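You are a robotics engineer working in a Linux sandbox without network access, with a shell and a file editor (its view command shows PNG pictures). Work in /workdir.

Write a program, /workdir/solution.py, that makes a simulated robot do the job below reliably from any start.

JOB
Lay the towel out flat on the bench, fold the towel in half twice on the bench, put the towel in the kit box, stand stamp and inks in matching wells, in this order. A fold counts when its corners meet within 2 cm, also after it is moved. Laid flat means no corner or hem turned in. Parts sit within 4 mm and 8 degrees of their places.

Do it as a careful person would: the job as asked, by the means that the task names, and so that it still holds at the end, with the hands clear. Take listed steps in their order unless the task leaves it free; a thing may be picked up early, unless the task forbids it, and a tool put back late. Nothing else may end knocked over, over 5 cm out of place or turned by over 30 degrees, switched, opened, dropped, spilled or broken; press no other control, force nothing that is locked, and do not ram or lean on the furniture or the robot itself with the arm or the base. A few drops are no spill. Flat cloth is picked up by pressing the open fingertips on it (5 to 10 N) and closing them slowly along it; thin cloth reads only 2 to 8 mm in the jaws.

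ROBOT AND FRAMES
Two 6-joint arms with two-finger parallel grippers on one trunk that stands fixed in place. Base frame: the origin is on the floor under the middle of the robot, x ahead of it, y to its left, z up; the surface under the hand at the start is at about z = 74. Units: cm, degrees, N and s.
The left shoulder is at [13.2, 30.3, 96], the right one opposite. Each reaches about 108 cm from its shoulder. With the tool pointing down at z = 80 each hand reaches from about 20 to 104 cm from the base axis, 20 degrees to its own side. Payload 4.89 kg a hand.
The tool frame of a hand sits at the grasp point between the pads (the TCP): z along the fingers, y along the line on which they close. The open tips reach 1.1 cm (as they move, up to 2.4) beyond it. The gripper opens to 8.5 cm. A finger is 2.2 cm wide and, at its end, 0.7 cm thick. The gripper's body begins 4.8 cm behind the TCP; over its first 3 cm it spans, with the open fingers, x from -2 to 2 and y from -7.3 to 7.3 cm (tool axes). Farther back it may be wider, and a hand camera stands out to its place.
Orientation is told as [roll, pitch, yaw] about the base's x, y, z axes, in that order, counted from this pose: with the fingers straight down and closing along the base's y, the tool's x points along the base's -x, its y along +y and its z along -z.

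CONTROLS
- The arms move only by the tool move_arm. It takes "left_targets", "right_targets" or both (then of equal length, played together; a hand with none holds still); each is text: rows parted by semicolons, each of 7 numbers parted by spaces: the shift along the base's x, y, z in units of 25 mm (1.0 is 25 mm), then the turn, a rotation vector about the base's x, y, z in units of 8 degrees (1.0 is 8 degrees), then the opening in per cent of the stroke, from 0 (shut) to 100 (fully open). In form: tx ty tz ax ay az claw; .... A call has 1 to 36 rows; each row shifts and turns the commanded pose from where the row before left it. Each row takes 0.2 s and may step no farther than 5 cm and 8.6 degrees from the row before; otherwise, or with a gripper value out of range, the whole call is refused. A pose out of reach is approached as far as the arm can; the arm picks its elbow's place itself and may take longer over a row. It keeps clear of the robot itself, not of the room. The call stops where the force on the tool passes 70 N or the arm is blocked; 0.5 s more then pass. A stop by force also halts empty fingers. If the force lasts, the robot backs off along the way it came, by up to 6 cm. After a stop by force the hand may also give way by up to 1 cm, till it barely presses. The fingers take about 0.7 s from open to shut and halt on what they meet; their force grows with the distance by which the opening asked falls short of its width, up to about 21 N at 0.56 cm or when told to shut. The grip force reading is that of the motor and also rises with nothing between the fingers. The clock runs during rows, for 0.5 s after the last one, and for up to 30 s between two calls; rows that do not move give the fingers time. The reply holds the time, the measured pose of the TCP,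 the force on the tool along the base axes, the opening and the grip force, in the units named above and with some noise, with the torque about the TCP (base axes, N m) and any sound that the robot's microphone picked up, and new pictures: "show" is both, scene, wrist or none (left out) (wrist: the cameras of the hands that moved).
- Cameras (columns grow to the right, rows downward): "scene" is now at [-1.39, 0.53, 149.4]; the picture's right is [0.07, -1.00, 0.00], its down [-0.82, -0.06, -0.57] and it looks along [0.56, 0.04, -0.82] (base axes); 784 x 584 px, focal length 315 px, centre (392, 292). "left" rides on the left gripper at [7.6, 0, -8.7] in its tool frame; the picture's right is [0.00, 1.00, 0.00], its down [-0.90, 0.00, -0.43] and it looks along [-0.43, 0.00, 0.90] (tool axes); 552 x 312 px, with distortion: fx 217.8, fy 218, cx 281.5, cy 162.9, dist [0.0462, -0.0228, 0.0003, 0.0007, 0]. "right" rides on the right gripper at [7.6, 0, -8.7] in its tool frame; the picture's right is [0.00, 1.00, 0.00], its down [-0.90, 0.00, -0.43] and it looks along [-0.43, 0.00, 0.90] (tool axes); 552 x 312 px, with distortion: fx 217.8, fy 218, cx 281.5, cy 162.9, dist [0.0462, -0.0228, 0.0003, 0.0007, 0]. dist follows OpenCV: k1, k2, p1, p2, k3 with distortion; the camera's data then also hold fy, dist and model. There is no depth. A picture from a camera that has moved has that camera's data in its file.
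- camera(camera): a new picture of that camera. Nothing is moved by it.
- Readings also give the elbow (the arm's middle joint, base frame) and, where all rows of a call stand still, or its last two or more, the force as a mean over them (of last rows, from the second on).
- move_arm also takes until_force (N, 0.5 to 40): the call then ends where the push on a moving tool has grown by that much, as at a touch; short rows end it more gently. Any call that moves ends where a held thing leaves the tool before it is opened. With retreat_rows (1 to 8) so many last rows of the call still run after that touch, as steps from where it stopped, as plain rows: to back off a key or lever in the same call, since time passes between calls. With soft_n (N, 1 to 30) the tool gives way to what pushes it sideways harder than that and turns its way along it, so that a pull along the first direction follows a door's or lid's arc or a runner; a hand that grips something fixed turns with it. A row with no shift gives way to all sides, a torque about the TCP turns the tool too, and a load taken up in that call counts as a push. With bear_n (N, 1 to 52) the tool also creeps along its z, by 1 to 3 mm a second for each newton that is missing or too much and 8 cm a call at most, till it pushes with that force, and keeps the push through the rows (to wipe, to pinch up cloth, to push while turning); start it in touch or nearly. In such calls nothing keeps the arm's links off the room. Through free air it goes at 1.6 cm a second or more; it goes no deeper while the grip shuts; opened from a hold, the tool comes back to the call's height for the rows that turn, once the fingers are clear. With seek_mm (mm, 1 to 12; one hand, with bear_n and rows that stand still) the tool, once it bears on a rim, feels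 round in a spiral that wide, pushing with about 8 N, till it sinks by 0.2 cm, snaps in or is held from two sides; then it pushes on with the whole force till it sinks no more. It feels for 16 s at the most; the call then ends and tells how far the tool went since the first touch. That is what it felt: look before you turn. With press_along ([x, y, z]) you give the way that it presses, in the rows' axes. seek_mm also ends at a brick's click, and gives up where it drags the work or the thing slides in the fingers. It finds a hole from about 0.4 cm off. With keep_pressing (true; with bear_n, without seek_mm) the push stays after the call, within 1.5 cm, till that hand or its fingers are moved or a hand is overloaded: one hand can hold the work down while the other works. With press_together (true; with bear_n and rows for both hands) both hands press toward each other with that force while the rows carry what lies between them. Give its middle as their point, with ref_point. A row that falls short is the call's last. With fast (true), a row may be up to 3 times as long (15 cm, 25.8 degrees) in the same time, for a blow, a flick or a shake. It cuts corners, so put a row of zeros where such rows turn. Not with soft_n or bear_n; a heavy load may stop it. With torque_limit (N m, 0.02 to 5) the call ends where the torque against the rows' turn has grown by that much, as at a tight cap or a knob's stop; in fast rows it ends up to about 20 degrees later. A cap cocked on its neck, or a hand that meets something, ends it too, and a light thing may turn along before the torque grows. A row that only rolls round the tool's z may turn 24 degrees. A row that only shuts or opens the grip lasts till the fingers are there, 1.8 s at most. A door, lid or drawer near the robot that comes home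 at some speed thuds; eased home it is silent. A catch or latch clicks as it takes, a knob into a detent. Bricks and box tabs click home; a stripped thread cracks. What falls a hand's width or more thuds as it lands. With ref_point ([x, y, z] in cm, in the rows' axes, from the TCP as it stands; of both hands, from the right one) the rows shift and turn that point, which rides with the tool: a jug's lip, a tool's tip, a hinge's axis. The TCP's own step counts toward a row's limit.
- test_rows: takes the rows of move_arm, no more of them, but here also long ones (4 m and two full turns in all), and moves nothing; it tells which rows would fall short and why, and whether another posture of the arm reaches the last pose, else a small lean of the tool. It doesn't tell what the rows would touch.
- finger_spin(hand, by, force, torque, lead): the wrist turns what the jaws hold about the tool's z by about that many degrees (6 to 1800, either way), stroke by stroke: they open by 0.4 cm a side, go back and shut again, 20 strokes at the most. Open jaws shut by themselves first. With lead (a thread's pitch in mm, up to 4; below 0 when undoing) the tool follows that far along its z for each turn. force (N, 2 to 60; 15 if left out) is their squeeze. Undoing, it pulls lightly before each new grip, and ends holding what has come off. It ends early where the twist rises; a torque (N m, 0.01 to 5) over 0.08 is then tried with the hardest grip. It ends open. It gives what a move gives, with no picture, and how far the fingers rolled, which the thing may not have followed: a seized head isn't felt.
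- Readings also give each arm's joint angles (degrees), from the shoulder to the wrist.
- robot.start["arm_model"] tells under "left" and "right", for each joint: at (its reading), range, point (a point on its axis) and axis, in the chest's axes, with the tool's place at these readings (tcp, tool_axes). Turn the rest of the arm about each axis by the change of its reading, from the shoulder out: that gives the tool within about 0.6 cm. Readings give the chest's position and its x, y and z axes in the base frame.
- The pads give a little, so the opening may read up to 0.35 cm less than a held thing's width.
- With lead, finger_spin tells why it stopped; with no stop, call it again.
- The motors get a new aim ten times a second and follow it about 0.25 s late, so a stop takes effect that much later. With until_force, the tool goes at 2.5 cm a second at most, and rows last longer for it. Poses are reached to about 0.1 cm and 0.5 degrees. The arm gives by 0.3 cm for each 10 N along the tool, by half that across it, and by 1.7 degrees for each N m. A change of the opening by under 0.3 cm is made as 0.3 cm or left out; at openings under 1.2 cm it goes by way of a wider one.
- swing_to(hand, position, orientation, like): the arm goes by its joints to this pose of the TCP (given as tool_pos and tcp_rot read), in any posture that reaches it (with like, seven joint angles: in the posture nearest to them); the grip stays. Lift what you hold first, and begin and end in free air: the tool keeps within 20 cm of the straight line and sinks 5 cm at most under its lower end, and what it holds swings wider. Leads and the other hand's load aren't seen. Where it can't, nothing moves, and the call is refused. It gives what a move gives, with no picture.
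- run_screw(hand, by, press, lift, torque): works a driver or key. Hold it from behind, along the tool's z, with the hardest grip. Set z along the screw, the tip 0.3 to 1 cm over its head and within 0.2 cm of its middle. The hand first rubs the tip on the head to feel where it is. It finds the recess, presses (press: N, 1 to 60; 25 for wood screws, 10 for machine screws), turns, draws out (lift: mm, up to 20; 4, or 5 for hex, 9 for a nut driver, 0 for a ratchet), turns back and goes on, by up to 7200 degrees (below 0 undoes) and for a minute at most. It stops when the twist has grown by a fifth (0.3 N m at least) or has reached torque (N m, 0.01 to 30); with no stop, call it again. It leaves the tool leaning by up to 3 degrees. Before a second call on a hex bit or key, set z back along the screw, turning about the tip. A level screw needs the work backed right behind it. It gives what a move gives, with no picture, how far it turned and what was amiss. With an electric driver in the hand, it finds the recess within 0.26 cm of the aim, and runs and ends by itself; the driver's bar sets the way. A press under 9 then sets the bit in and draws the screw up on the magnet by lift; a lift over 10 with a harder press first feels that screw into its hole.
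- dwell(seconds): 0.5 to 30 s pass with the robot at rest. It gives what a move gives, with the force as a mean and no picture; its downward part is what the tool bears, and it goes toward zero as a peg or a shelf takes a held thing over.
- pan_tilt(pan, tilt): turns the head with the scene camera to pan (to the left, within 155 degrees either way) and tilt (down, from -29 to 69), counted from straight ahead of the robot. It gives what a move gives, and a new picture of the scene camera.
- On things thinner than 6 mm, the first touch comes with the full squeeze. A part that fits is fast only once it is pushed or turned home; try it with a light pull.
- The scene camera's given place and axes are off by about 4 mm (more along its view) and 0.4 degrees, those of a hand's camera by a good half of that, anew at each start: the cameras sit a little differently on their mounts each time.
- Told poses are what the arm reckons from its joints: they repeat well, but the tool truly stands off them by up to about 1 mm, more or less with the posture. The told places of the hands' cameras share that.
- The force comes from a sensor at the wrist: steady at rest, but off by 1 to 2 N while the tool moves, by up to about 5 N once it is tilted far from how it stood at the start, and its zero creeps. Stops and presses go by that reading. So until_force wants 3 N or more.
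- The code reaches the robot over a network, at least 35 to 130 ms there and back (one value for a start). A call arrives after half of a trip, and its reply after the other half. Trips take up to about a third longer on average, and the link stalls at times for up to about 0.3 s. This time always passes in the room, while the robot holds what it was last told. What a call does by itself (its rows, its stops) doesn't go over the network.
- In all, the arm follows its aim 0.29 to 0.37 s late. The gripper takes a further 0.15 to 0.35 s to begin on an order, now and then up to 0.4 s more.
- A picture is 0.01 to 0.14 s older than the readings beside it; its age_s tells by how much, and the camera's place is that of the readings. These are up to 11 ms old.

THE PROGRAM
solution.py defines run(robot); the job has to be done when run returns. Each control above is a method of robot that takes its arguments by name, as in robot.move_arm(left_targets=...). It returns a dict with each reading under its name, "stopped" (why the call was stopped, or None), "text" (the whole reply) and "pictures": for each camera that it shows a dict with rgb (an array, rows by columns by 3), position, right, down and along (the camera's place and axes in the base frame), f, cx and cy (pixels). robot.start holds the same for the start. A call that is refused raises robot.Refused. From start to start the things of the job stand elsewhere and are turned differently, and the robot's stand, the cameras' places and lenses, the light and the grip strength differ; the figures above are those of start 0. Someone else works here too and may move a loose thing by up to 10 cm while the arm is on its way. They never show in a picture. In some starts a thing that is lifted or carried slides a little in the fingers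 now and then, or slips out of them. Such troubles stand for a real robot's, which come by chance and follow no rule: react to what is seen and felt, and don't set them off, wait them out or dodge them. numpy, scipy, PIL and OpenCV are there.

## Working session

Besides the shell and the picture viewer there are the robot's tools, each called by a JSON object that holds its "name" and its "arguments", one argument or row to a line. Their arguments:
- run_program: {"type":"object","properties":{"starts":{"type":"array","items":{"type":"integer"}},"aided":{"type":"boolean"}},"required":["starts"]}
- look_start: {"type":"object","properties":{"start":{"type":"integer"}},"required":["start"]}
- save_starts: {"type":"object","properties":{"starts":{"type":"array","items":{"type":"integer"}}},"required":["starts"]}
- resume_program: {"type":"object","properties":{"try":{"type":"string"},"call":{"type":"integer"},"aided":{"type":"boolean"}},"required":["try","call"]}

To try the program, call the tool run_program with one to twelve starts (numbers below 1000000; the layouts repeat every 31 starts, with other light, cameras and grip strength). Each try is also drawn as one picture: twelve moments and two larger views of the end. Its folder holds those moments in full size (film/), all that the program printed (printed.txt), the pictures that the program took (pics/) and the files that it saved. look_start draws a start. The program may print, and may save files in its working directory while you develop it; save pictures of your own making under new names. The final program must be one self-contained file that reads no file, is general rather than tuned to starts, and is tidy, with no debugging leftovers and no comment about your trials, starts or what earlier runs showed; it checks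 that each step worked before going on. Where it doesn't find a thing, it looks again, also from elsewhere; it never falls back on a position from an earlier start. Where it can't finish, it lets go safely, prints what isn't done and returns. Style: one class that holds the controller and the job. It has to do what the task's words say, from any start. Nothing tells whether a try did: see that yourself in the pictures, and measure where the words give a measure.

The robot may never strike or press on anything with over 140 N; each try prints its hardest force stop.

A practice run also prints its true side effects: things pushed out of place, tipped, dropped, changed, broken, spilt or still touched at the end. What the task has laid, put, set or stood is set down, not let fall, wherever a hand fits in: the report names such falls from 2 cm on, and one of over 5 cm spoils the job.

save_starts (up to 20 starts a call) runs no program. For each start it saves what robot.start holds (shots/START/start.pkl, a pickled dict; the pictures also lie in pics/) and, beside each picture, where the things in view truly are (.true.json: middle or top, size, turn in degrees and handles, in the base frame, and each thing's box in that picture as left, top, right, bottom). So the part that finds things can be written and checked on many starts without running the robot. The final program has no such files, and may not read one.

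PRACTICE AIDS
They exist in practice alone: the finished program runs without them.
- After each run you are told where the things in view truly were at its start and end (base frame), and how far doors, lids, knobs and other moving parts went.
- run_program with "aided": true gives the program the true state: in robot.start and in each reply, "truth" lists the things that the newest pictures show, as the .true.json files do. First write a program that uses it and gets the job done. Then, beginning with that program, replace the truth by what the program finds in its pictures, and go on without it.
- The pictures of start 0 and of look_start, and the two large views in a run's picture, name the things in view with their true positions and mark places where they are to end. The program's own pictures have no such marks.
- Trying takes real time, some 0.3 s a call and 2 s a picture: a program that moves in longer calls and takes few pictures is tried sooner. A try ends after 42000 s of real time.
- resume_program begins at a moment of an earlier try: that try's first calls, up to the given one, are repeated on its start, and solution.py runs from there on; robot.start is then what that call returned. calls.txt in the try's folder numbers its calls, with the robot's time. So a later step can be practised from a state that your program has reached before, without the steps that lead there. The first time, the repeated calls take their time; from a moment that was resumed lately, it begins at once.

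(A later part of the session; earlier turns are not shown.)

{"name": "resume_program", "arguments": {
  "try": "034_start16",
  "call": 78,
  "aided": true
}}

```text
start 16: the program ran to its end; ended at 2752 s after 1091 calls; force stops 0; side effects: none; picture: runs/037_start16/film.png
truly, at the start (base frame, cm): towel middle [68.4, 85.1, 77.0], its own corners [[62.0, 96.3, 74.1], [74.4, 87.3, 74.1], [59.4, 74.8, 74.1], [69.8, 95.5, 79.1]], 14% lying open; bench top [72.3, 20.5, 74.0], turned -90.0 degrees; kit box top [48.8, 28.8, 74.5], turned -90.0 degrees; dot stamp middle [53.6, 0.7, 77.6], turned 176.0 degrees; red ink pot middle [60.2, 0.2, 76.9], turned -94.0 degrees; yellow ink pot middle [47.0, 1.2, 76.9], turned -94.0 degrees; green ink pot middle [40.4, 1.6, 76.9], turned -94.0 degrees; blue ink pot middle [66.8, -0.2, 76.9], turned -94.0 degrees; ink tray middle [53.6, 0.7, 74.5], turned -94.0 degrees; kit box middle [48.8, 25.5, 75.8], turned -90.0 degrees
truly, at the end (base frame, cm): towel middle [88.6, 5.0, 74.2], its own corners [[105.3, -18.5, 74.1], [104.1, 26.9, 75.6], [71.7, 26.6, 75.5], [73.5, -14.5, 74.9]], 97% lying open; bench top [72.3, 20.5, 74.0], turned -90.0 degrees; kit box top [48.8, 28.8, 74.5], turned -90.0 degrees; dot stamp middle [53.5, 0.7, 77.6], turned 176.0 degrees; red ink pot middle [60.1, 0.2, 76.9], turned -94.0 degrees; yellow ink pot middle [46.9, 1.2, 76.9], turned -94.0 degrees; green ink pot middle [40.4, 1.6, 76.9], turned -94.0 degrees; blue ink pot middle [66.7, -0.3, 76.9], turned -94.0 degrees; yellow t-shirt middle [67.0, -37.5, 76.2], its own corners (two of the hem, then the upper outer ends) [[61.9, -39.8, 74.3], [67.4, -36.9, 74.2], [70.2, -43.7, 74.1], [62.6, -26.0, 74.1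]], the middle of its top edge [71.5, -34.0, 74.2], 22% lying open; kit box middle [48.8, 25.5, 75.8], turned -90.0 degrees; ink tray middle [53.5, 0.7, 74.5], turned -94.0 degrees
EXC ine 1140, in lay_flat
    raise RuntimeError("the towel would not lie flat")
RuntimeError: the towel would not lie flat
```

```bash
cd /workdir; ls runs/037_start16 | head -3; ls runs/037_start16/pics | wc -l; sed -n 1,32p runs/037_start16/log.txt | cut -c1-190; grep -c REFUSED runs/037_start16/log.txt
```

```text
calls.txt
ctx000.pkl
ctx005.pkl
462
>> resumed 034_start16:78
1 t166 r1 find_towel/look_at/travel  l[83.1,13.4,113.9,-90.1,8.6,-2.9] F[0.0,0.6,0.2] w8.51 
2 t166 r1 find_towel/look_at left 
>> CORN find_towel 2 [[-0.1,0.3,0.1,0.4],[-0.2,-0.4,0.0,0.1],[-0.1,0.5,1.3,0.3],[0.5,0.4,0.4,0.7]]
>> SEEN 2 area 98 true 0.97 [33.5 46.7 34.3 46.9] [0.4 0.1 0.3 0.7] 0.6 Z [0.  1.3 0.4 0.1] [46.3 34.  46.1 34. ]
3 t170 r5 slide/hover/travel  l[80.4,19.5,74.9,-106.9,-0.0,-0.1] F[-0.1,0.2,0.6] w0.0 r[81.5,-16.4,74.9,153.6,-0.1,0.3] F[-0.5,-0.1,0.6] w0.0 
4 t173 r16 slide/press  l[78.5,23.9,74.1,-106.9,0.1,-0.2] F[0.9,-1.0,4.5] w0.0 r[78.6,-12.1,74.1,153.6,0.2,0.1] F[0.5,-1.8,5.7] w0.0 
5 t174 r20 slide/lift  l[78.5,23.9,80.9,-106.9,-0.0,-0.1] F[-0.3,0.4,0.5] w0.0 r[78.5,-12.0,80.9,153.6,-0.1,0.3] F[-0.2,0.1,-0.4] w0.0 
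>> slide done 5
6 t177 r22 find_towel/look_at/travel  l[81.5,16.3,113.9,-89.8,8.8,-3.0] F[-0.2,0.8,0.0] w8.51 
7 t177 r23 find_towel/look_at left 
8 t185 r27 find_towel/look_at/travel  r[76.5,-11.1,114.3,-89.9,3.0,1.2] F[-0.3,-0.1,-0.6] w8.51 
9 t185 r28 find_towel/look_at right 
>> CORN find_towel 9 [[-0.4,0.4,0.1,0.4],[0.2,-0.3,0.0,0.3],[-0.2,0.6,1.2,0.2],[0.3,0.4,0.5,0.5]]
>> SEEN 9 area 98 true 0.96 [33.7 47.2 34.2 46.5] [0.4 0.3 0.2 0.5] 0.5 Z [0.  1.2 0.5 0.1] [46.4 33.9 45.8 34.4]
10 t188 r31 sweep/hover/travel  l[102.0,12.9,75.3,-106.8,19.2,-5.8] F[0.7,0.8,0.4] w0.0 r[76.3,-11.5,74.9,-111.5,-0.1,0.2] F[-0.4,-0.1,0.0] w0.0 
11 t190 r36 sweep/press  l[102.0,12.8,74.3,-106.9,19.7,-6.0] F[-0.9,0.6,11.3] w0.0 
12 t195 r52 sweep/press  r[69.1,-18.3,74.1,-111.4,0.2,0.5] F[4.8,5.4,2.9] w0.0 
13 t196 r56 sweep/lift  l[102.0,12.9,80.5,-106.8,19.2,-5.8] F[0.8,0.8,-0.2] w0.0 r[69.0,-18.4,80.9,-111.5,-0.1,0.2] F[-0.1,-0.1,0.2] w0.0 
>> sweep done 13
14 t199 r58 find_towel/look_at/travel  l[81.5,15.8,113.9,-90.4,8.8,-2.9] F[0.1,0.9,0.1] w8.51 
15 t199 r58 lay_flat/find_towel/look_at left 
16 t202 r61 find_towel/look_at/travel  r[73.3,-12.6,114.4,-90.0,-0.0,0.1] F[-0.3,-0.1,-0.1] w8.51 
17 t202 r61 lay_flat/find_towel/look_at right 
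>> CORN find_towel 17 [[2.0,0.2,0.1,2.0],[-0.7,-0.8,0.0,0.6],[-0.7,-0.9,0.0,0.6],[0.0,0.6,0.5,0.2]]
>> SEEN 17 area 92 true 0.9 [34.3 43.2 32.4 46.1] [2.  0.6 0.6 0.2] 1.5 Z [0.  0.  0.5 0.1] [44.8 32.6 45.9 33.1]
18 t206 r65 slide/hover/travel  l[95.7,20.4,74.9,-103.5,1.4,-0.6] F[-0.2,0.5,0.8] w0.0 r[93.9,-15.6,75.0,-73.4,7.8,2.4] F[-0.2,0.1,0.3] w0.0 
19 t209 r74 smooth_out/slide/press  l[96.5,23.9,74.1,-103.5,1.5,-0.7] F[0.1,-1.3,5.4] w0.0 r[96.5,-12.1,74.2,-73.4,8.0,2.4] F[-1.6,-1.2,6.2] w0.0 
20 t210 r78 smooth_out/slide/lift  l[96.5,23.9,80.8,-103.5,2.0,-0.4] F[-0.3,0.4,0.6] w0.0 r[96.4,-12.0,80.9,-73.4,8.5,2.6] F[-0.5,0.1,0.2] w0.0 
>> slide done 20
21 t213 r80 find_towel/look_at/travel  l[81.5,16.3,114.0,-89.6,8.6,-3.1] F[0.3,0.8,0.4] w8.51 
22 t213 r81 smooth_out/find_towel/look_at left 
0
```

```bash
cd /workdir && grep "^>> \(CORN scan\|pinch\|spread\|trail\|slide\|put\)" runs/037_start16/log.txt | cut -c4-150 | sed 's/CORN scan//; s/  */ /g' | head -70
```

```text
slide done 5
slide done 20
pinch 52 l w 0.19 c0 [0. 0.2 0.6] lean 2 sl 0 sw 0
trail done 59
pinch 71 l w 0.26 c1 [-2.2 0.5 0.7] lean 2 sl 60 sw 0 r w 0.19 c0 [-1.6 -1.8 1.8] lean 2 sl 60 sw 0
spread done 80
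pinch 92 l w 0.26 c1 [ 0.1 1.1 -0.2] lean 12 sl 46 sw 0 r w 0.19 c0 [ 0. -0.1 1.2] lean 2 sl 55 sw 0
spread done 100
pinch 130 l w 0.19 c2 [-0. 1. -0.5] lean 28 sl 59 sw 15 r w 0.19 c3 [ 0.5 -0.6 -0.9] lean 14 sl 44 sw 0
spread done 138
 146 [[0.4,-0.2,0.0,0.4],[1.1,0.0,1.2,0.9],[1.0,2.2,1.8,1.6],[0.3,0.1,0.0,0.4]]
slide done 183
 193 [[0.9,0.2,0.0,1.1],[-0.3,-0.2,0.7,0.3],[-0.4,1.2,1.4,1.0],[-0.2,-0.6,0.2,0.3]]
pinch 201 l w 0.26 c1 [ 0. 1.1 -0.2] lean 20 sl 46 sw 0 r w 0.16 c0 [ 0.1 -1.2 -0.7] lean 36 sl 40 sw 0
spread done 210
 218 [[0.4,-0.0,0.0,0.5],[1.5,1.0,1.1,1.1],[-0.2,1.2,1.5,0.6],[0.2,0.2,0.0,0.5]]
pinch 258 l w 0.16 c1 [-0. -0.4 1. ] lean 2 sl 60 sw 0 r w 0.16 c0 [0.1 0.1 1.1] lean 2 sl 60 sw 0
spread done 266
slide done 275
pinch 305 l w 0.29 c1 [0.1 0.2 1.1] lean 2 sl 60 sw 0 r w 0.26 c0 [-0.4 3.6 -1.2] lean 2 sl 48 sw 0
spread done 314
slide done 319
pinch 347 l w 0.19 c2 [-0. 1.2 -0.4] lean 22 sl 54 sw 0 r w 0.16 c3 [-0.1 0.4 -1.1] lean 2 sl 0 sw 51
spread done 355
 363 [[0.7,0.6,0.0,0.9],[0.9,0.6,1.4,1.1],[1.6,2.4,1.9,2.3],[0.6,0.0,0.1,0.6]]
pinch 401 l w 0.29 c1 [ 0. 0.7 -0.4] lean 26 sl 0 sw 0
trail done 408
pinch 420 l w 0.26 c3 [-0.8 2.2 -0.8] lean 2 sl 60 sw 0 r w 0.26 c1 [0.1 0. 2.6] lean 2 sl 60 sw 0
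spread done 429
pinch 441 l w 0.32 c3 [ 0.1 0.3 -0. ] lean 2 sl 60 sw 0 r w 0.16 c2 [-0. -2. 1.2] lean 30 sl 58 sw -15
spread done 450
spread FAILED at 455 the towel is not where it was
put_down done 459
pinch 471 l w 0.38 c3 [-1.2 2.3 0.9] lean 2 sl 29 sw 0 r w 1.09 c1 [-0.4 -0.7 -0.6] lean 32 sl 60 sw -42
spread done 480
pinch 495 l w 0.16 c0 [0.1 0.9 2.1] lean 18 sl 56 sw 15 r w 0.35 c1 [-1.5 -0.5 -0.6] lean 2 sl 60 sw 0
spread done 504
slide done 512
 522 [[2.5,2.3,1.3,2.3],[0.3,-0.5,0.0,0.1],[0.8,0.5,0.2,1.0],[0.5,0.2,0.7,0.6]]
pinch 550 l w 0.32 c3 [ 0. -0.3 1.8] lean 22 sl 48 sw 0 r w 0.16 c2 [ 0. -0.4 0.5] lean 38 sl 43 sw 0
spread done 559
 567 [[0.3,0.2,0.6,0.5],[1.6,0.1,0.0,1.4],[-0.8,0.8,0.8,0.2],[2.5,3.1,2.4,3.6]]
slide done 604
pinch 618 l w 0.16 c0 [0. 0.6 0.7] lean 20 sl 43 sw 0 r w 0.26 c1 [ 0. -1.1 -0.6] lean 38 sl 60 sw -30
spread done 627
 637 [[1.4,1.0,2.0,1.5],[0.5,-0.1,0.5,0.4],[1.7,1.4,1.6,1.7],[0.2,0.4,0.2,0.5]]
slide done 656
slide done 681
 693 [[1.4,1.5,2.0,2.1],[-1.0,-0.2,0.0,0.4],[2.1,1.8,1.6,2.4],[-0.8,-0.0,0.0,0.0]]
spread FAILED at 696 a corner could not be pinched
put_down done 700
 708 [[1.4,1.5,2.0,2.1],[-0.8,-0.2,0.0,0.4],[2.1,1.6,1.6,2.3],[-0.6,-0.0,0.0,0.1]]
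pinch 736 l w 0.19 c0 [ 0.1 -0.1 0.7] lean 2 sl 0 sw 0
trail done 743
pinch 755 l w 0.29 c2 [0. 0.3 0.1] lean 2 sl 60 sw 0 r w 0.26 c0 [-0. -2.3 -0.3] lean 2 sl 48 sw 0
spread done 764
pinch 776 l w 0.32 c1 [0. 0.4 1.4] lean 22 sl 60 sw 15 r w 0.19 c0 [ 0. -0.1 1.2] lean 2 sl 46 sw 0
spread done 785
 795 [[0.5,0.2,0.0,0.6],[1.5,0.9,0.2,1.9],[0.4,0.0,0.3,0.4],[2.1,2.2,0.0,2.0]]
 831 [[0.0,0.2,0.0,0.2],[-0.1,0.8,0.0,0.8],[0.5,-0.2,0.4,0.5],[1.9,2.1,0.0,1.8]]
pinch 839 l w 0.19 c2 [-0. 0.9 -0.5] lean 26 sl 56 sw 15 r w 0.32 c3 [ 0.1 0.5 -0.2] lean 24 sl 60 sw 0
spread done 848
 856 [[0.9,0.8,1.4,1.2],[1.8,0.4,1.5,1.5],[1.2,2.7,0.7,1.6],[0.2,0.5,0.0,0.6]]
slide done 875
slide done 902
pinch 916 l w 0.26 c1 [0. 1.4 1.6] lean 30 sl 49 sw 15 r w 0.19 c0 [ 0. -1.1 -0.3] lean 16 sl 41 sw 0
spread done 925
 935 [[0.7,0.8,0.0,1.1],[1.5,0.8,0.2,1.9],[-0.1,1.5,1.6,0.9],[2.7,1.8,0.0,2.0]]
slide done 958
slide done 981
```

```bash
cd /workdir && rm -f tmp/a.png; sed -i "s/not in('GAP','BOX','w')/not in('GAP','BOX','w','CORN','scan')/" dev/seq.py; python3 dev/seq.py 037_start16:0:330; python3 - <<'E'
import sys; sys.path.insert(0,'dev'); from t5 import *
R={r[0]:r for r in recs('runs/037_start16')}
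for n in (11,12): print(R[n][2]['text'][:1100])
E
```

```text
time: 190.3
left_tool_pos: [101.24, 13.09, 76.53]
left_tcp_rot: [20.6, 0.0, -106.9]
left_force: [-0.9, 0.6, 11.3]
left_mean force: [-0.93, 0.98, 7.54]
left_still pressing with: 12.4
left_torque: [-0.11, 0.07, -0.06]
left_grip_width: 0.0
left_grip_force: 20.6
left_joint angles: [8.4, 81.6, 0.0, 18.1, 120.0, 87.0, -97.9]
left_elbow: [47.51, 35.21, 102.2]
right_tool_pos: [76.29, -11.53, 77.35]
right_tcp_rot: [-0.2, 0.1, -111.5]
right_force: [-0.2, -0.5, 0.4]
right_mean force: [-0.3, -0.18, 0.3]
right_torque: [0.06, -0.03, 0.01]
right_grip_width: 0.0
right_grip_force: 21.3
right_joint angles: [13.3, 50.4, 0.0, 72.9, 123.2, 89.8, 124.8]
right_elbow: [37.68, -33.8, 123.1]
left joints allow a turn about the tool's z of: [70.0, -270.0]
chest position: [-0.04, 0.0, 96.0]
chest axes: [[1.0, 0.0, 0.0004], [0.0, 1.0, 0.0], [-0.0004, 0.0, 1.0]]
head pan, tilt: [-25.1, 47.9]
time: 194.6
left_tool_pos: [101.21, 12.99, 76.53]
left_tcp_rot: [20.6, 0.0, -106.9]
left_force: [-2.8, -0.6, 11.9]
left_still pressing with: 12.4
left_torque: [-0.12, 0.11, -0.08]
left_grip_width: 0.0
left_grip_force: 20.6
left_joint angles: [8.5, 81.6, 0.0, 18.1, 120.0, 87.0, -97.9]
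left_elbow: [47.48, 35.1, 102.21]
right_tool_pos: [69.11, -18.27, 76.54]
right_tcp_rot: [0.0, 0.5, -111.4]
right_force: [4.8, 5.4, 2.9]
right_torque: [0.03, -0.1, 0.03]
right_grip_width: 0.0
right_grip_force: 21.3
right_joint angles: [9.0, 41.1, 0.0, 93.3, 134.6, 89.5, 120.4]
right_elbow: [33.5, -37.0, 128.01]
right joints allow a turn about the tool's z of: [50.0, -290.0]
chest position: [-0.04, 0.0, 96.0]
chest axes: [[1.0, 0.0, 0.0004], [0.0, 1.0, 0.0], [-0.0004, 0.0, 1.0]]
head pan, tilt: [-25.1, 47.9]
```

View /workdir/tmp/a.png

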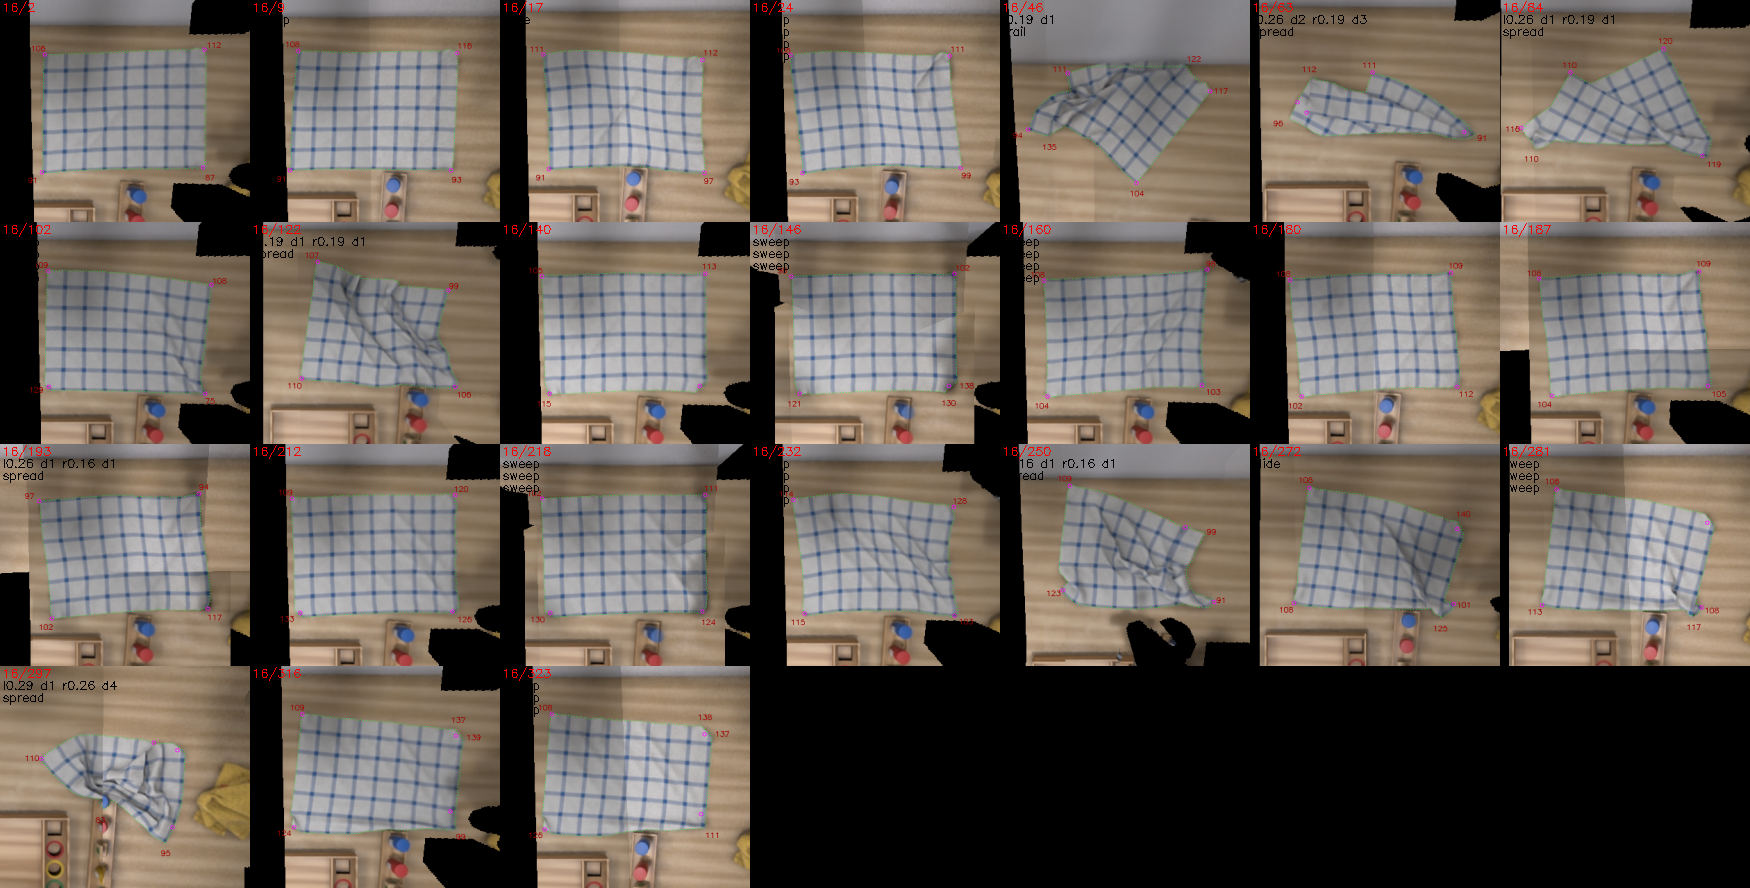

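```bash
cd /workdir && rm -f tmp/a.png; python3 - <<'E'
import sys,re; sys.path.insert(0,'dev')
from off import *
run='037_start16'; L=open(f'runs/{run}/log.txt').read().split('\n'); st=0; T=[]; U=[]
for l in L:
    w=l.split()
    if l.startswith('>> spread done'): st=1
    elif l.startswith('>> SEEN') and st==1:
        st=2
        if int(w[4])>70: T.append(cv2.resize(cv2.imread(f'runs/{run}/v{int(w[2]):03d}.png')[:300,:330],(230,200),interpolation=cv2.INTER_AREA))
    elif l.startswith('>> CORN scan') and st==2:
        n=int(w[3]); C=eval(w[4]); j=None
        for m,k in((n-4,1),(n-3,2)):
            j,p=replay(run,m,j); K=np.array(j.truth['towel']['own_corners']); c=K[np.linalg.norm(K[:,:2]-p.position[:2],axis=1).argmin()]
            g=j.grid_around(c,5,0.05,74.2); im=np.uint8(np.clip(j.sample(p,g.points)[0],0,255))[::-1,::-1,::-1].copy(); im=cv2.resize(im,(230,200))
            cv2.putText(im,f'{m} {C[k]}',(2,12),0,.42,(0,0,255)); U.append(im)
        st=0
    elif l.startswith('>> sweep'): st=0
T+=[T[0]*0]*(-len(T)%8); sheet(T+U,8)
E
```

```text
(no output)
```

View /workdir/tmp/a.png

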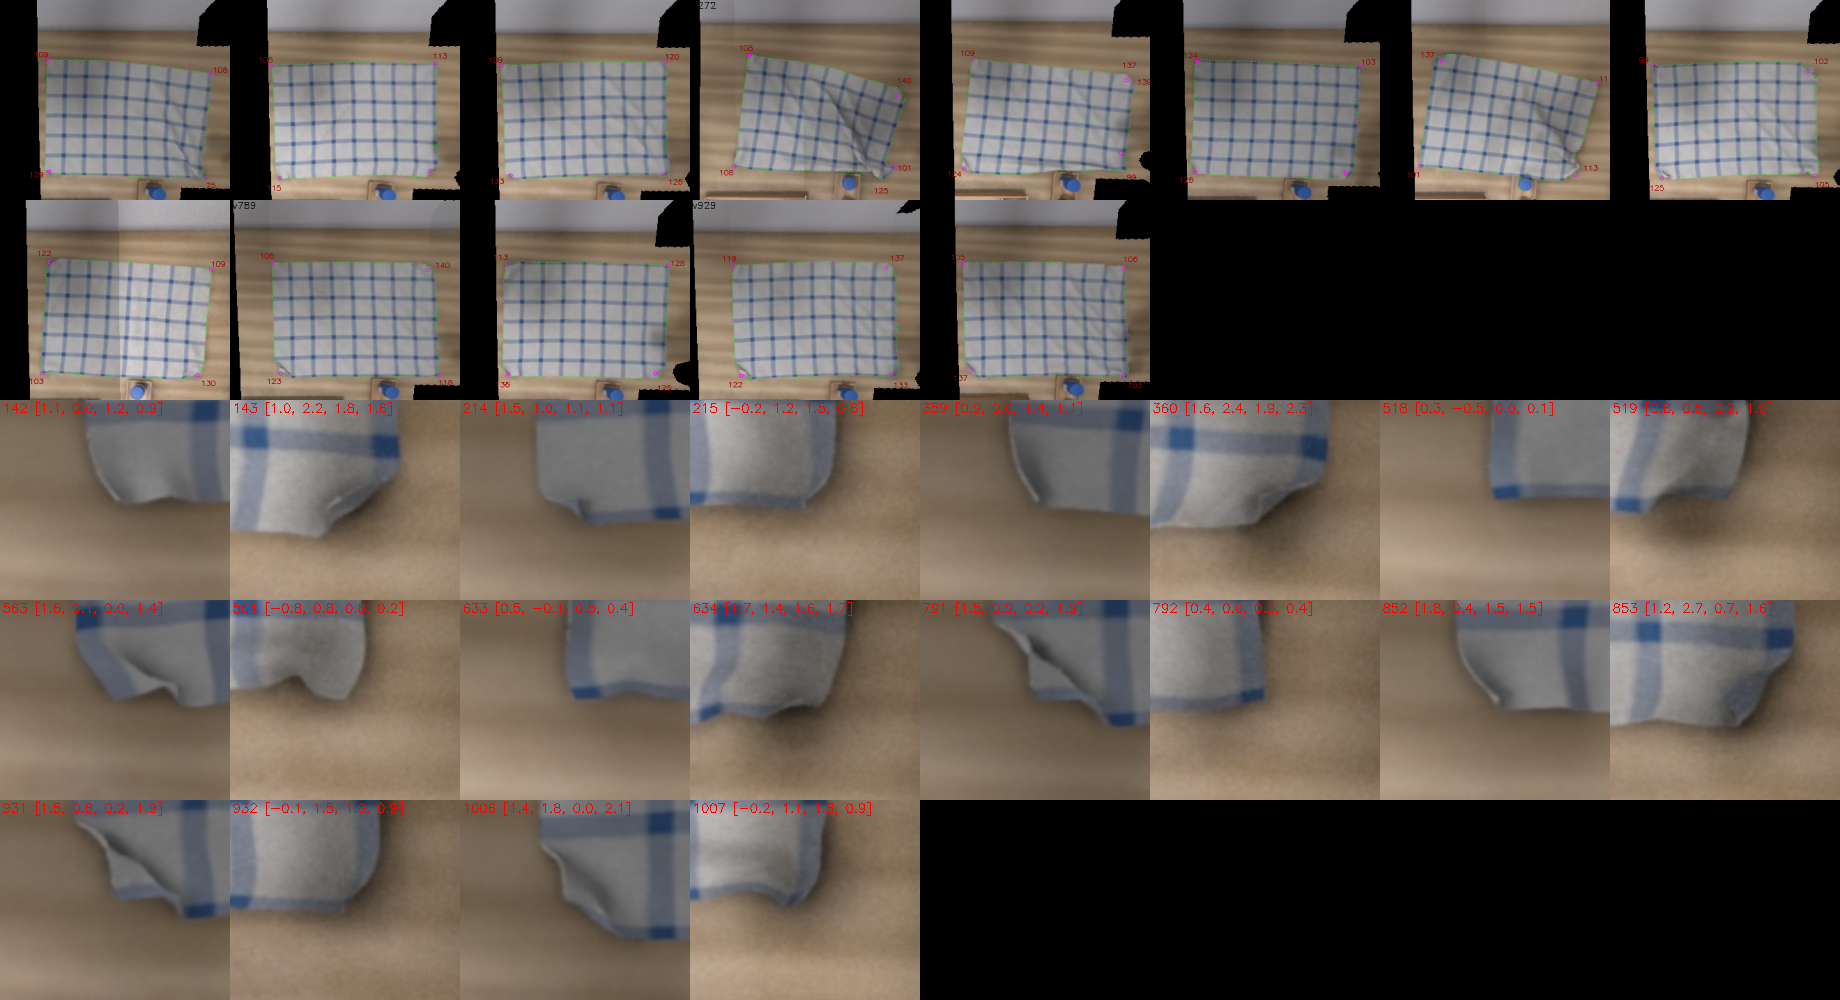

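```bash
cd /workdir && python3 - <<'E'
import sys,re; sys.path.insert(0,'dev')
from off import *
A=[]
for l in open('runs/037_start16/log.txt'):
    if '/press' in l:
        for h,p,f in re.findall(r' ([lr])(\[[^\]]*\]) F(\[[^\]]*\])',l):
            p=np.array(eval(p)); f=eval(f); M=KitJob.turn_of(p).as_matrix()
            if f[2]>4.5: A.append([abs(M[2,0]),abs(M[2,1]),1,p[2]-74,f[2]])
A=np.array(A); c=np.linalg.lstsq(A[:,:3],A[:,3],rcond=None)[0]; r=A[:,3]-A[:,:3]@c; print(len(A),c.round(2).tolist(),np.percentile(r,[2,25,50,75,98]).round(2).tolist(),A[:,:2].max(0))
E
grep "CORN\|spread done" runs/037_start16/log.txt | grep -A2 "scan \(567\|935\|1010\|795\)" | cut -c1-130
```

```text
124 [0.91, 0.51, 0.1] [-0.1, -0.02, -0.0, 0.02, 0.1] [0.6 0.6]
>> CORN scan 567 [[0.3,0.2,0.6,0.5],[1.6,0.1,0.0,1.4],[-0.8,0.8,0.8,0.2],[2.5,3.1,2.4,3.6]]
>> CORN find_towel 581 [[-0.2,0.2,0.6,0.1],[-0.0,0.8,0.0,1.0],[0.2,-0.0,0.0,0.3],[0.1,-2.2,0.0,0.9]]
>> CORN find_towel 601 [[-4.8,1.8,0.6,0.0],[0.4,1.3,0.0,1.5],[1.1,0.3,0.0,1.4],[-0.3,0.5,0.0,0.4]]
--
>> CORN scan 795 [[0.5,0.2,0.0,0.6],[1.5,0.9,0.2,1.9],[0.4,0.0,0.3,0.4],[2.1,2.2,0.0,2.0]]
>> CORN find_towel 805 [[0.3,-0.2,0.0,0.2],[0.1,-0.8,0.0,0.2],[-0.4,0.3,0.4,0.4],[2.4,2.8,0.0,2.5]]
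>> CORN find_towel 825 [[0.1,0.2,0.0,0.3],[-0.0,0.8,0.0,0.8],[0.7,-0.1,0.4,0.5],[1.8,2.0,0.0,1.6]]
--
>> CORN scan 935 [[0.7,0.8,0.0,1.1],[1.5,0.8,0.2,1.9],[-0.1,1.5,1.6,0.9],[2.7,1.8,0.0,2.0]]
>> CORN find_towel 955 [[-0.1,-0.2,0.0,0.1],[0.2,-1.1,0.0,0.1],[-0.4,1.5,1.6,0.3],[2.8,3.3,0.0,2.5]]
>> CORN find_towel 962 [[-0.0,0.2,0.0,0.2],[0.6,-1.3,0.0,0.1],[-0.2,1.7,1.6,0.5],[2.9,2.9,0.0,2.4]]
--
>> CORN scan 1010 [[0.6,0.2,0.0,0.7],[1.4,1.8,0.0,2.1],[-0.2,1.1,1.8,0.9],[0.3,0.7,0.0,0.8]]
>> CORN find_towel 1030 [[-0.3,-0.6,0.0,0.4],[1.5,1.1,0.0,0.7],[-0.9,1.0,1.4,0.2],[0.8,2.1,0.0,1.9]]
>> CORN find_towel 1041 [[-1.5,0.0,0.0,0.1],[0.7,1.8,0.0,0.6],[-0.7,1.0,1.5,0.2],[1.7,1.8,0.0,1.6]]
```

```bash
cd /workdir && cat > src/55_smooth.py <<'E'

    # ------------------------------------------------------------------ smoothing

    def smooth_out(self, shape, tolerance):
        """Brush out turned edges while that helps.  Gives the outline, and whether it is flat."""
        totals = []
        if not self.well_placed(shape) and self.slide(shape):
            shape = self.find_towel()
        for swing in (0, 38, -38, 0, None):
            shape = self.scan(shape)
            flaws = self.flaws_of(shape)
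            worst = max(flaw.size for pair in flaws for flaw in pair.values())
            totals.append(worst)
            stalled = swing is None or len(totals) > 2 and totals[-1] > 0.8 * totals[-3]
            if worst < 0.85 or stalled or not self.lies_open(shape):
                break
            for pair in flaws:
                self.brush({hand: flaw for hand, flaw in pair.items() if flaw.size > 0.8}, LAYER, swing)
            shape = self.find_towel()
        return shape, worst < tolerance

    def well_placed(self, shape):
        """Whether an open towel lies clear on the bench, with its far corners ready to be pinched."""
        room = min(self.clearance(shape.outline).min(), self.on_bench(shape.outline).min() - 1)
        return self.gap(shape.centre, self.site.centre) < 1.5 or (
            room > 0.5 and self.plan_pair(self.corners_of(shape)["far"]) is not None)

    def flaws_of(self, shape):
        """How much cloth an open towel lacks at its corners and on its sides, in pairs by hand."""
        box, flaws = self.box_round(shape), list(self.corners_of(shape).values())
        lacks = np.maximum(np.tile([TOWEL_SHORT, TOWEL_LONG], 2) - box.sides - 0.6, 0)
        for i, corner in enumerate(box.corners):
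            along = self.unit(box.corners[i - 3] - corner)
            out, lack = -self.leftward(along), (lacks[i - 1] + lacks[i - 3]) / 2
            way, notch = ((shape.outline - corner) @ np.column_stack([along, -out])).T
            off_middle = abs(way - box.sides[i] / 2)
            own = (off_middle < box.sides[i] / 2 - 6) & (notch < 12)
            worst = np.argmax(np.where(own, notch - 0.02 * off_middle, -np.inf))
            point = corner + way[worst] * along + lack * out
            hand = min(HANDS, key=lambda hand: self.gap(point, self.arms[hand].base))
            flaws.append({hand: SimpleNamespace(point=point, out=out, size=0.8 * (notch[worst] + lack))})
        return flaws

    def pressings(self, hand, points):
        """The ways for the shut fingertips to go from point to point on the bench without turning."""
        now, heading = self.pose(hand)[3], self.heading(points[1] - points[0])
        lean = 1.05 * max((self.leaned(hand, self.at(point, BENCH_Z + 2, 0.0))[4:6] for point in points),
                          key=np.linalg.norm)
        for turn in (-90, 90, 0, 180):
            pose = self.unwound(hand, self.at(points[0], BENCH_Z, heading + turn, lean))
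            pose[2] += abs(self.turn_of(pose).as_matrix()[2, :2]) @ FINGERTIP_HALVES
            last = self.shifted(pose, points[1] - points[0])
            if all(self.comfortable(hand, end, 0.4) and self.headroom(end, 0.0) > 0.6
                   for end in (pose, last)):
                yield SimpleNamespace(pose=pose, last=last,
                                      cost=(turn % 180 == 0) + abs(pose[3] - now) / 300)

    def hover(self, stands, height):
        self.travel({hand: self.raised(stand.pose, height) for hand, stand in stands.items()},
                    over=BENCH_Z + 8, opening=0.0)

    def brush(self, flaws, thickness, swing=0):
        """Lay standing cloth outward with a fingertip that skims along and lands on its edge.

        The finger only presses once it stands still: dragged under load, the cloth stretches askew.
        """
        options = {}
        for hand, flaw in flaws.items():
            way = self.toward(self.heading(flaw.out) + SIDE[hand] * swing)
            line = flaw.point - flaw.out - np.outer(np.linspace(min(5 + 1.6 * flaw.size, 13), 0, 14), way)
            line = list(takewhile(lambda point: self.elbow_room(point) > 1.7, line))
            found = list(self.pressings(hand, [line[0], line[-1]])) if len(line) > 6 else []
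            if found:
                options[hand] = found
        stands = self.cheapest(options, 0.0) if options else None
        if stands:
            self.hover(stands, 3.0)
            self.move({hand: [self.raised(stand.last + back * (stand.pose - stand.last), thickness + height)
                              for back, height in BRUSH_STROKE] for hand, stand in stands.items()},
                      step=0.8, ease=1)
            self.lift(stands, 7)

    def slide(self, shape):
        """Press on both ends of the open towel and slide it onto the site.  False if it can't."""
        corners = self.box_round(shape).corners
        middle, left = corners.mean(axis=0), self.unit([1, 1, -1, -1] @ corners)
        leading = np.sign((self.site.centre - middle) @ self.site.ahead)
        for lead, half in product((9 * leading, 0, -9 * leading), (18, 13)):
            places = {hand: [middle - lead * self.leftward(left) + SIDE[hand] * half * left,
                             self.on_site(lead, SIDE[hand] * half)] for hand in HANDS}
            stands = self.cheapest({hand: list(self.pressings(hand, places[hand])) for hand in HANDS}, 0.0)
            if stands:
                self.hover(stands, 0.9)
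                shares = np.pad(np.linspace(0, 1, 14), (4, 1), "edge")
                self.send({hand: self.rows_along(hand, self.pose(hand) + np.outer(shares, stand.last - stand.pose))
                           for hand, stand in stands.items()}, bear_n=4, press_along=[0, 0, -1])
                self.lift(HANDS, 7)
                self.towel_near = self.site.centre
                return True
        return False
E
cat > tmp/e.py <<'E'
import sys; sys.path.insert(0,'dev')
from ed import *
H='50_towel_hold.py'; S='40_towel_see.py'; F='60_fold.py'
sub('00_head.py','WRIST_RANGE =','FINGERTIP_HALVES = (0.9, 0.5)   # of the end face of the shut fingers\nWRIST_RANGE =')
sub('00_head.py','FOLDING_ARC =','BRUSH_STROKE = ((1.0, 0.35), (0.12, 0.35), (0.0, 0.25), (0.0, -0.1))    # share of the way left, height\nFOLDING_ARC =')
sub('00_head.py','BITES = (3.0, 4.2, 2.5, 5.4)','BITES = (2.6, 4.2, 3.3, 5.4)')
sub('00_head.py','FOLDING_BITES = (2.7, 3.2, 2.9, 3.8)','FOLDING_BITES = (2.6, 3.2, 2.9, 3.8)')
open('src/00_head.py','a').write('''
    @staticmethod
    def raised(pose, by):
        return pose + [0, 0, by, 0, 0, 0]
''')
sub(H,'[self.pose(hand) + [0, 0, by, 0, 0, 0]]','[self.raised(self.pose(hand), by)]')
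sub(S,'missing=box.missing[rank])','size=box.missing[rank])')
method(H,'lay_flat','''
    def lay_flat(self):
        """Work on the towel until its outline is the whole rectangle, and give that outline."""
        areas, laid, tolerance = [], [], 1.1
        for _ in range(30):
            try:
                shape = self.find_towel()
                if self.lies_open(shape):
                    if laid:
                        self.brush(self.corners_of(shape)["near"], LAYER)
                    shape, flat = self.smooth_out(shape, tolerance)
                    if flat:
                        return shape
                    tolerance = min(tolerance + 0.1, 1.4)
                areas.append(shape.area)
                stuck = len(areas) > 4 and max(areas[-4:]) < 1.03 * max(areas[:-4])
                grips = None if stuck and not self.lies_open(shape) else self.best_pair(shape, laid)
                if grips:
                    laid = self.spread(grips)
                else:
                    areas, laid = [], []
                    self.draw_out(shape)
            except RuntimeError:
                self.put_down()
        raise RuntimeError("the towel would not lie flat")
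''')
sub(H,'sides < 11 and corners < 8 and shape.area > 0.74','sides < 4.5 and corners < 5 and shape.area > 0.89')
sub(F,'''        shape = self.find_towel()
        for flaw in self.flaws_of(shape, PAD_SHORT, TOWEL_LONG)[0][1:3]:
            self.sweep(shape, flaw)
''','''        self.brush(self.corners_of(self.find_towel())["near"], 2 * LAYER)
''')
sub(F,'''                shape = self.find_towel(36)
                self.sweep(shape, min(self.flaws_of(shape, PAD_SHORT, PAD_LONG)[0],
                                      key=lambda flaw: self.gap(flaw.point, plan.stack.point)))
''','''                plan.stack.size = 2.0
                self.brush({hand: plan.stack}, 4 * LAYER,
                           0.7 * SIDE[hand] * self.wrap(self.heading(-out) - self.heading(plan.stack.out)))
''')
h='dev/harness.py'
s=open(h).read().replace("'sweep'","'brush'").replace("    def call(self, control, **kw):\n","    limit=1000\n    def call(self, control, **kw):\n        if self.state['time']-self.robot.start['time']>self.limit: raise TimeoutError('late')\n").replace("if name in('trail',","if name=='brush' and not a[0]: return r\n        if name in('trail',"); open(h,'w').write(s)
sub('dev/gaps.py',"after('sweep','sw',True)","after('brush','br',True)")
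sub('dev/x.py','(900 if self.phase else 800)','(720 if self.phase else 620)')
E
python3 tmp/e.py && dev/build.sh dev/harness.py dev/gaps.py dev/x.py && python3 dev/lint.py && cat > tmp/fake.py <<'E'
# smoke test of the motion code with a kinematic stand-in for the robot
import sys; sys.path.insert(0,'dev')
from off import *
def shp(j,c,u,L,W):
    v=j.leftward(u); K=[c+a*L/2*u+b*W/2*v for a,b in((1,1),(-1,1),(-1,-1),(1,-1))]
    o=j.evened(np.vstack([np.linspace(K[i],K[(i+1)%4],200)[:-1] for i in range(4)])); g=j.grid_around(c,40,1,74)
    return SimpleNamespace(outline=o,centre=c,area=L*W,cut=np.zeros(len(o),bool),pictures=[],grid=g,weave=np.ones((80,80),complex))
def fake(s):
    j=job(s); j.T=0; j.low=99; j.W=0.19
    def call(control,**k):
        n=0; R={h:np.array([r.split() for r in k[h+'_targets'].split(';')],float) for h in HANDS if h+'_targets' in k}
        for h,r in R.items():
            assert len(r)<=36 and np.linalg.norm(r[:,:3],axis=1).max()<=2 and np.linalg.norm(r[:,3:6],axis=1).max()<=8.6/8,(len(r),r); n=len(r)
        for i in range(n):
            for h,r in R.items():
                j.state[h+'_tool_pos']=j.state[h+'_tool_pos']+2.5*r[i,:3]*(0.7 if 'until_force' in k else 1)
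                j.state[h+'_tcp_rot']=(Rotation.from_rotvec(8*r[i,3:6],degrees=True)*Rotation.from_euler('xyz',j.state[h+'_tcp_rot'],degrees=True)).as_euler('xyz',degrees=True)
                j.state[h+'_grip_width']=max(r[i,6]*.085,j.W if 'bear_n' in k and r[0,6]>0 or j.width(h)==j.W else 0)
            j.low=min(j.low,j.room_between({h:j.pose(h) for h in HANDS}))
        j.T+=n*.2+.5; j.state['stopped']=None; return {'stopped':None}
    j.call=call; j.picture=lambda c:None; j.find_box=lambda:None
    j.silhouette=lambda *a:j.shape
    j.towel_near=j.site.centre; j.park(*HANDS)
    return j
if __name__=='__main__':
  for s in map(int,sys.argv[1:]):
    j=fake(s); j.shape=shp(j,j.on_site(0,0),j.site.left,47.3,34.4)
    j.spread(j.best_pair(j.shape,[])); j.slide(shp(j,j.on_site(3,2),j.site.left,47.3,34.4))
    for sw in(0,38,-38):
        for p in j.flaws_of(j.shape): j.brush(p,.1,sw)
    sh=j.lay_flat(); r=j.release_corners
    def rel(): r(); j.shape=shp(j,j.on_site(-8.6,0),j.site.left,47.3,17.2)
    j.release_corners=rel; j.fold_lengthwise(sh); j.W=.3; j.fold_crosswise(2); print(s,round(j.T),round(j.low,1))
E
python3 tmp/fake.py 1 4 16 17 0
```

```text
unused survey
unused lay_flat
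unused fold_lengthwise
unused fold_crosswise
unused box_towel
unused KitJob
1820 lines; 43 long
1 271 10.8
4 289 21.1
16 276 6.9
17 298 20.6
0 272 9.2
```

```bash
cd /workdir && ls && wc -l src/*.py && cat dev/x.py && ls tries 2>/dev/null | tail -5
```

```text
__pycache__
dev
pics
runs
shots
solution.py
src
start0
tmp
  121 src/00_head.py
  259 src/10_arm.py
  161 src/20_see.py
  198 src/30_survey.py
  188 src/40_towel_see.py
  391 src/50_towel_hold.py
  100 src/55_smooth.py
  211 src/60_fold.py
  190 src/70_parts.py
 1819 total
ARCS=[FOLDING_ARC,((0.14,7.5),(0.33,13.0),(0.48,14.8),(0.66,14.0),(0.81,11.2),(0.93,6.8),(0.97,1.6),(1.0,1.2))]
@guarded
def run(j):
    global HEM_GRIPS,FOLDING_ARC
    j.survey(); log('>> @site',j.site.centre,j.site.angle)
    odd=int(j.robot.start['pictures']['scene']['rgb'].sum())%4
    for k in range(3):
        FOLDING_ARC=ARCS[(odd+k)%2]
        j.phase=''; shape=j.lay_flat(); log('>> FLAT',j.n,round(j.state['time']),'arc',(odd+k)%2)
        try:
            j.phase='f1'; j.fold_lengthwise(shape)
            j.phase='f2'; h=j.fold_crosswise(3)
            j.phase='bx'; j.box_towel(h,3); log('>> BOXED',j.n,round(j.state['time']))
        except RuntimeError as e:
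            log('>> ERR',j.n,str(e)[:100]); j.phase=''; j.put_down()
class Late(Exception): pass
_ft=Dev.find_towel
def _limited(self,*a):
    if self.state['time']>(720 if self.phase else 620): raise Late()
    return _ft(self,*a)
Dev.find_towel=_limited
```

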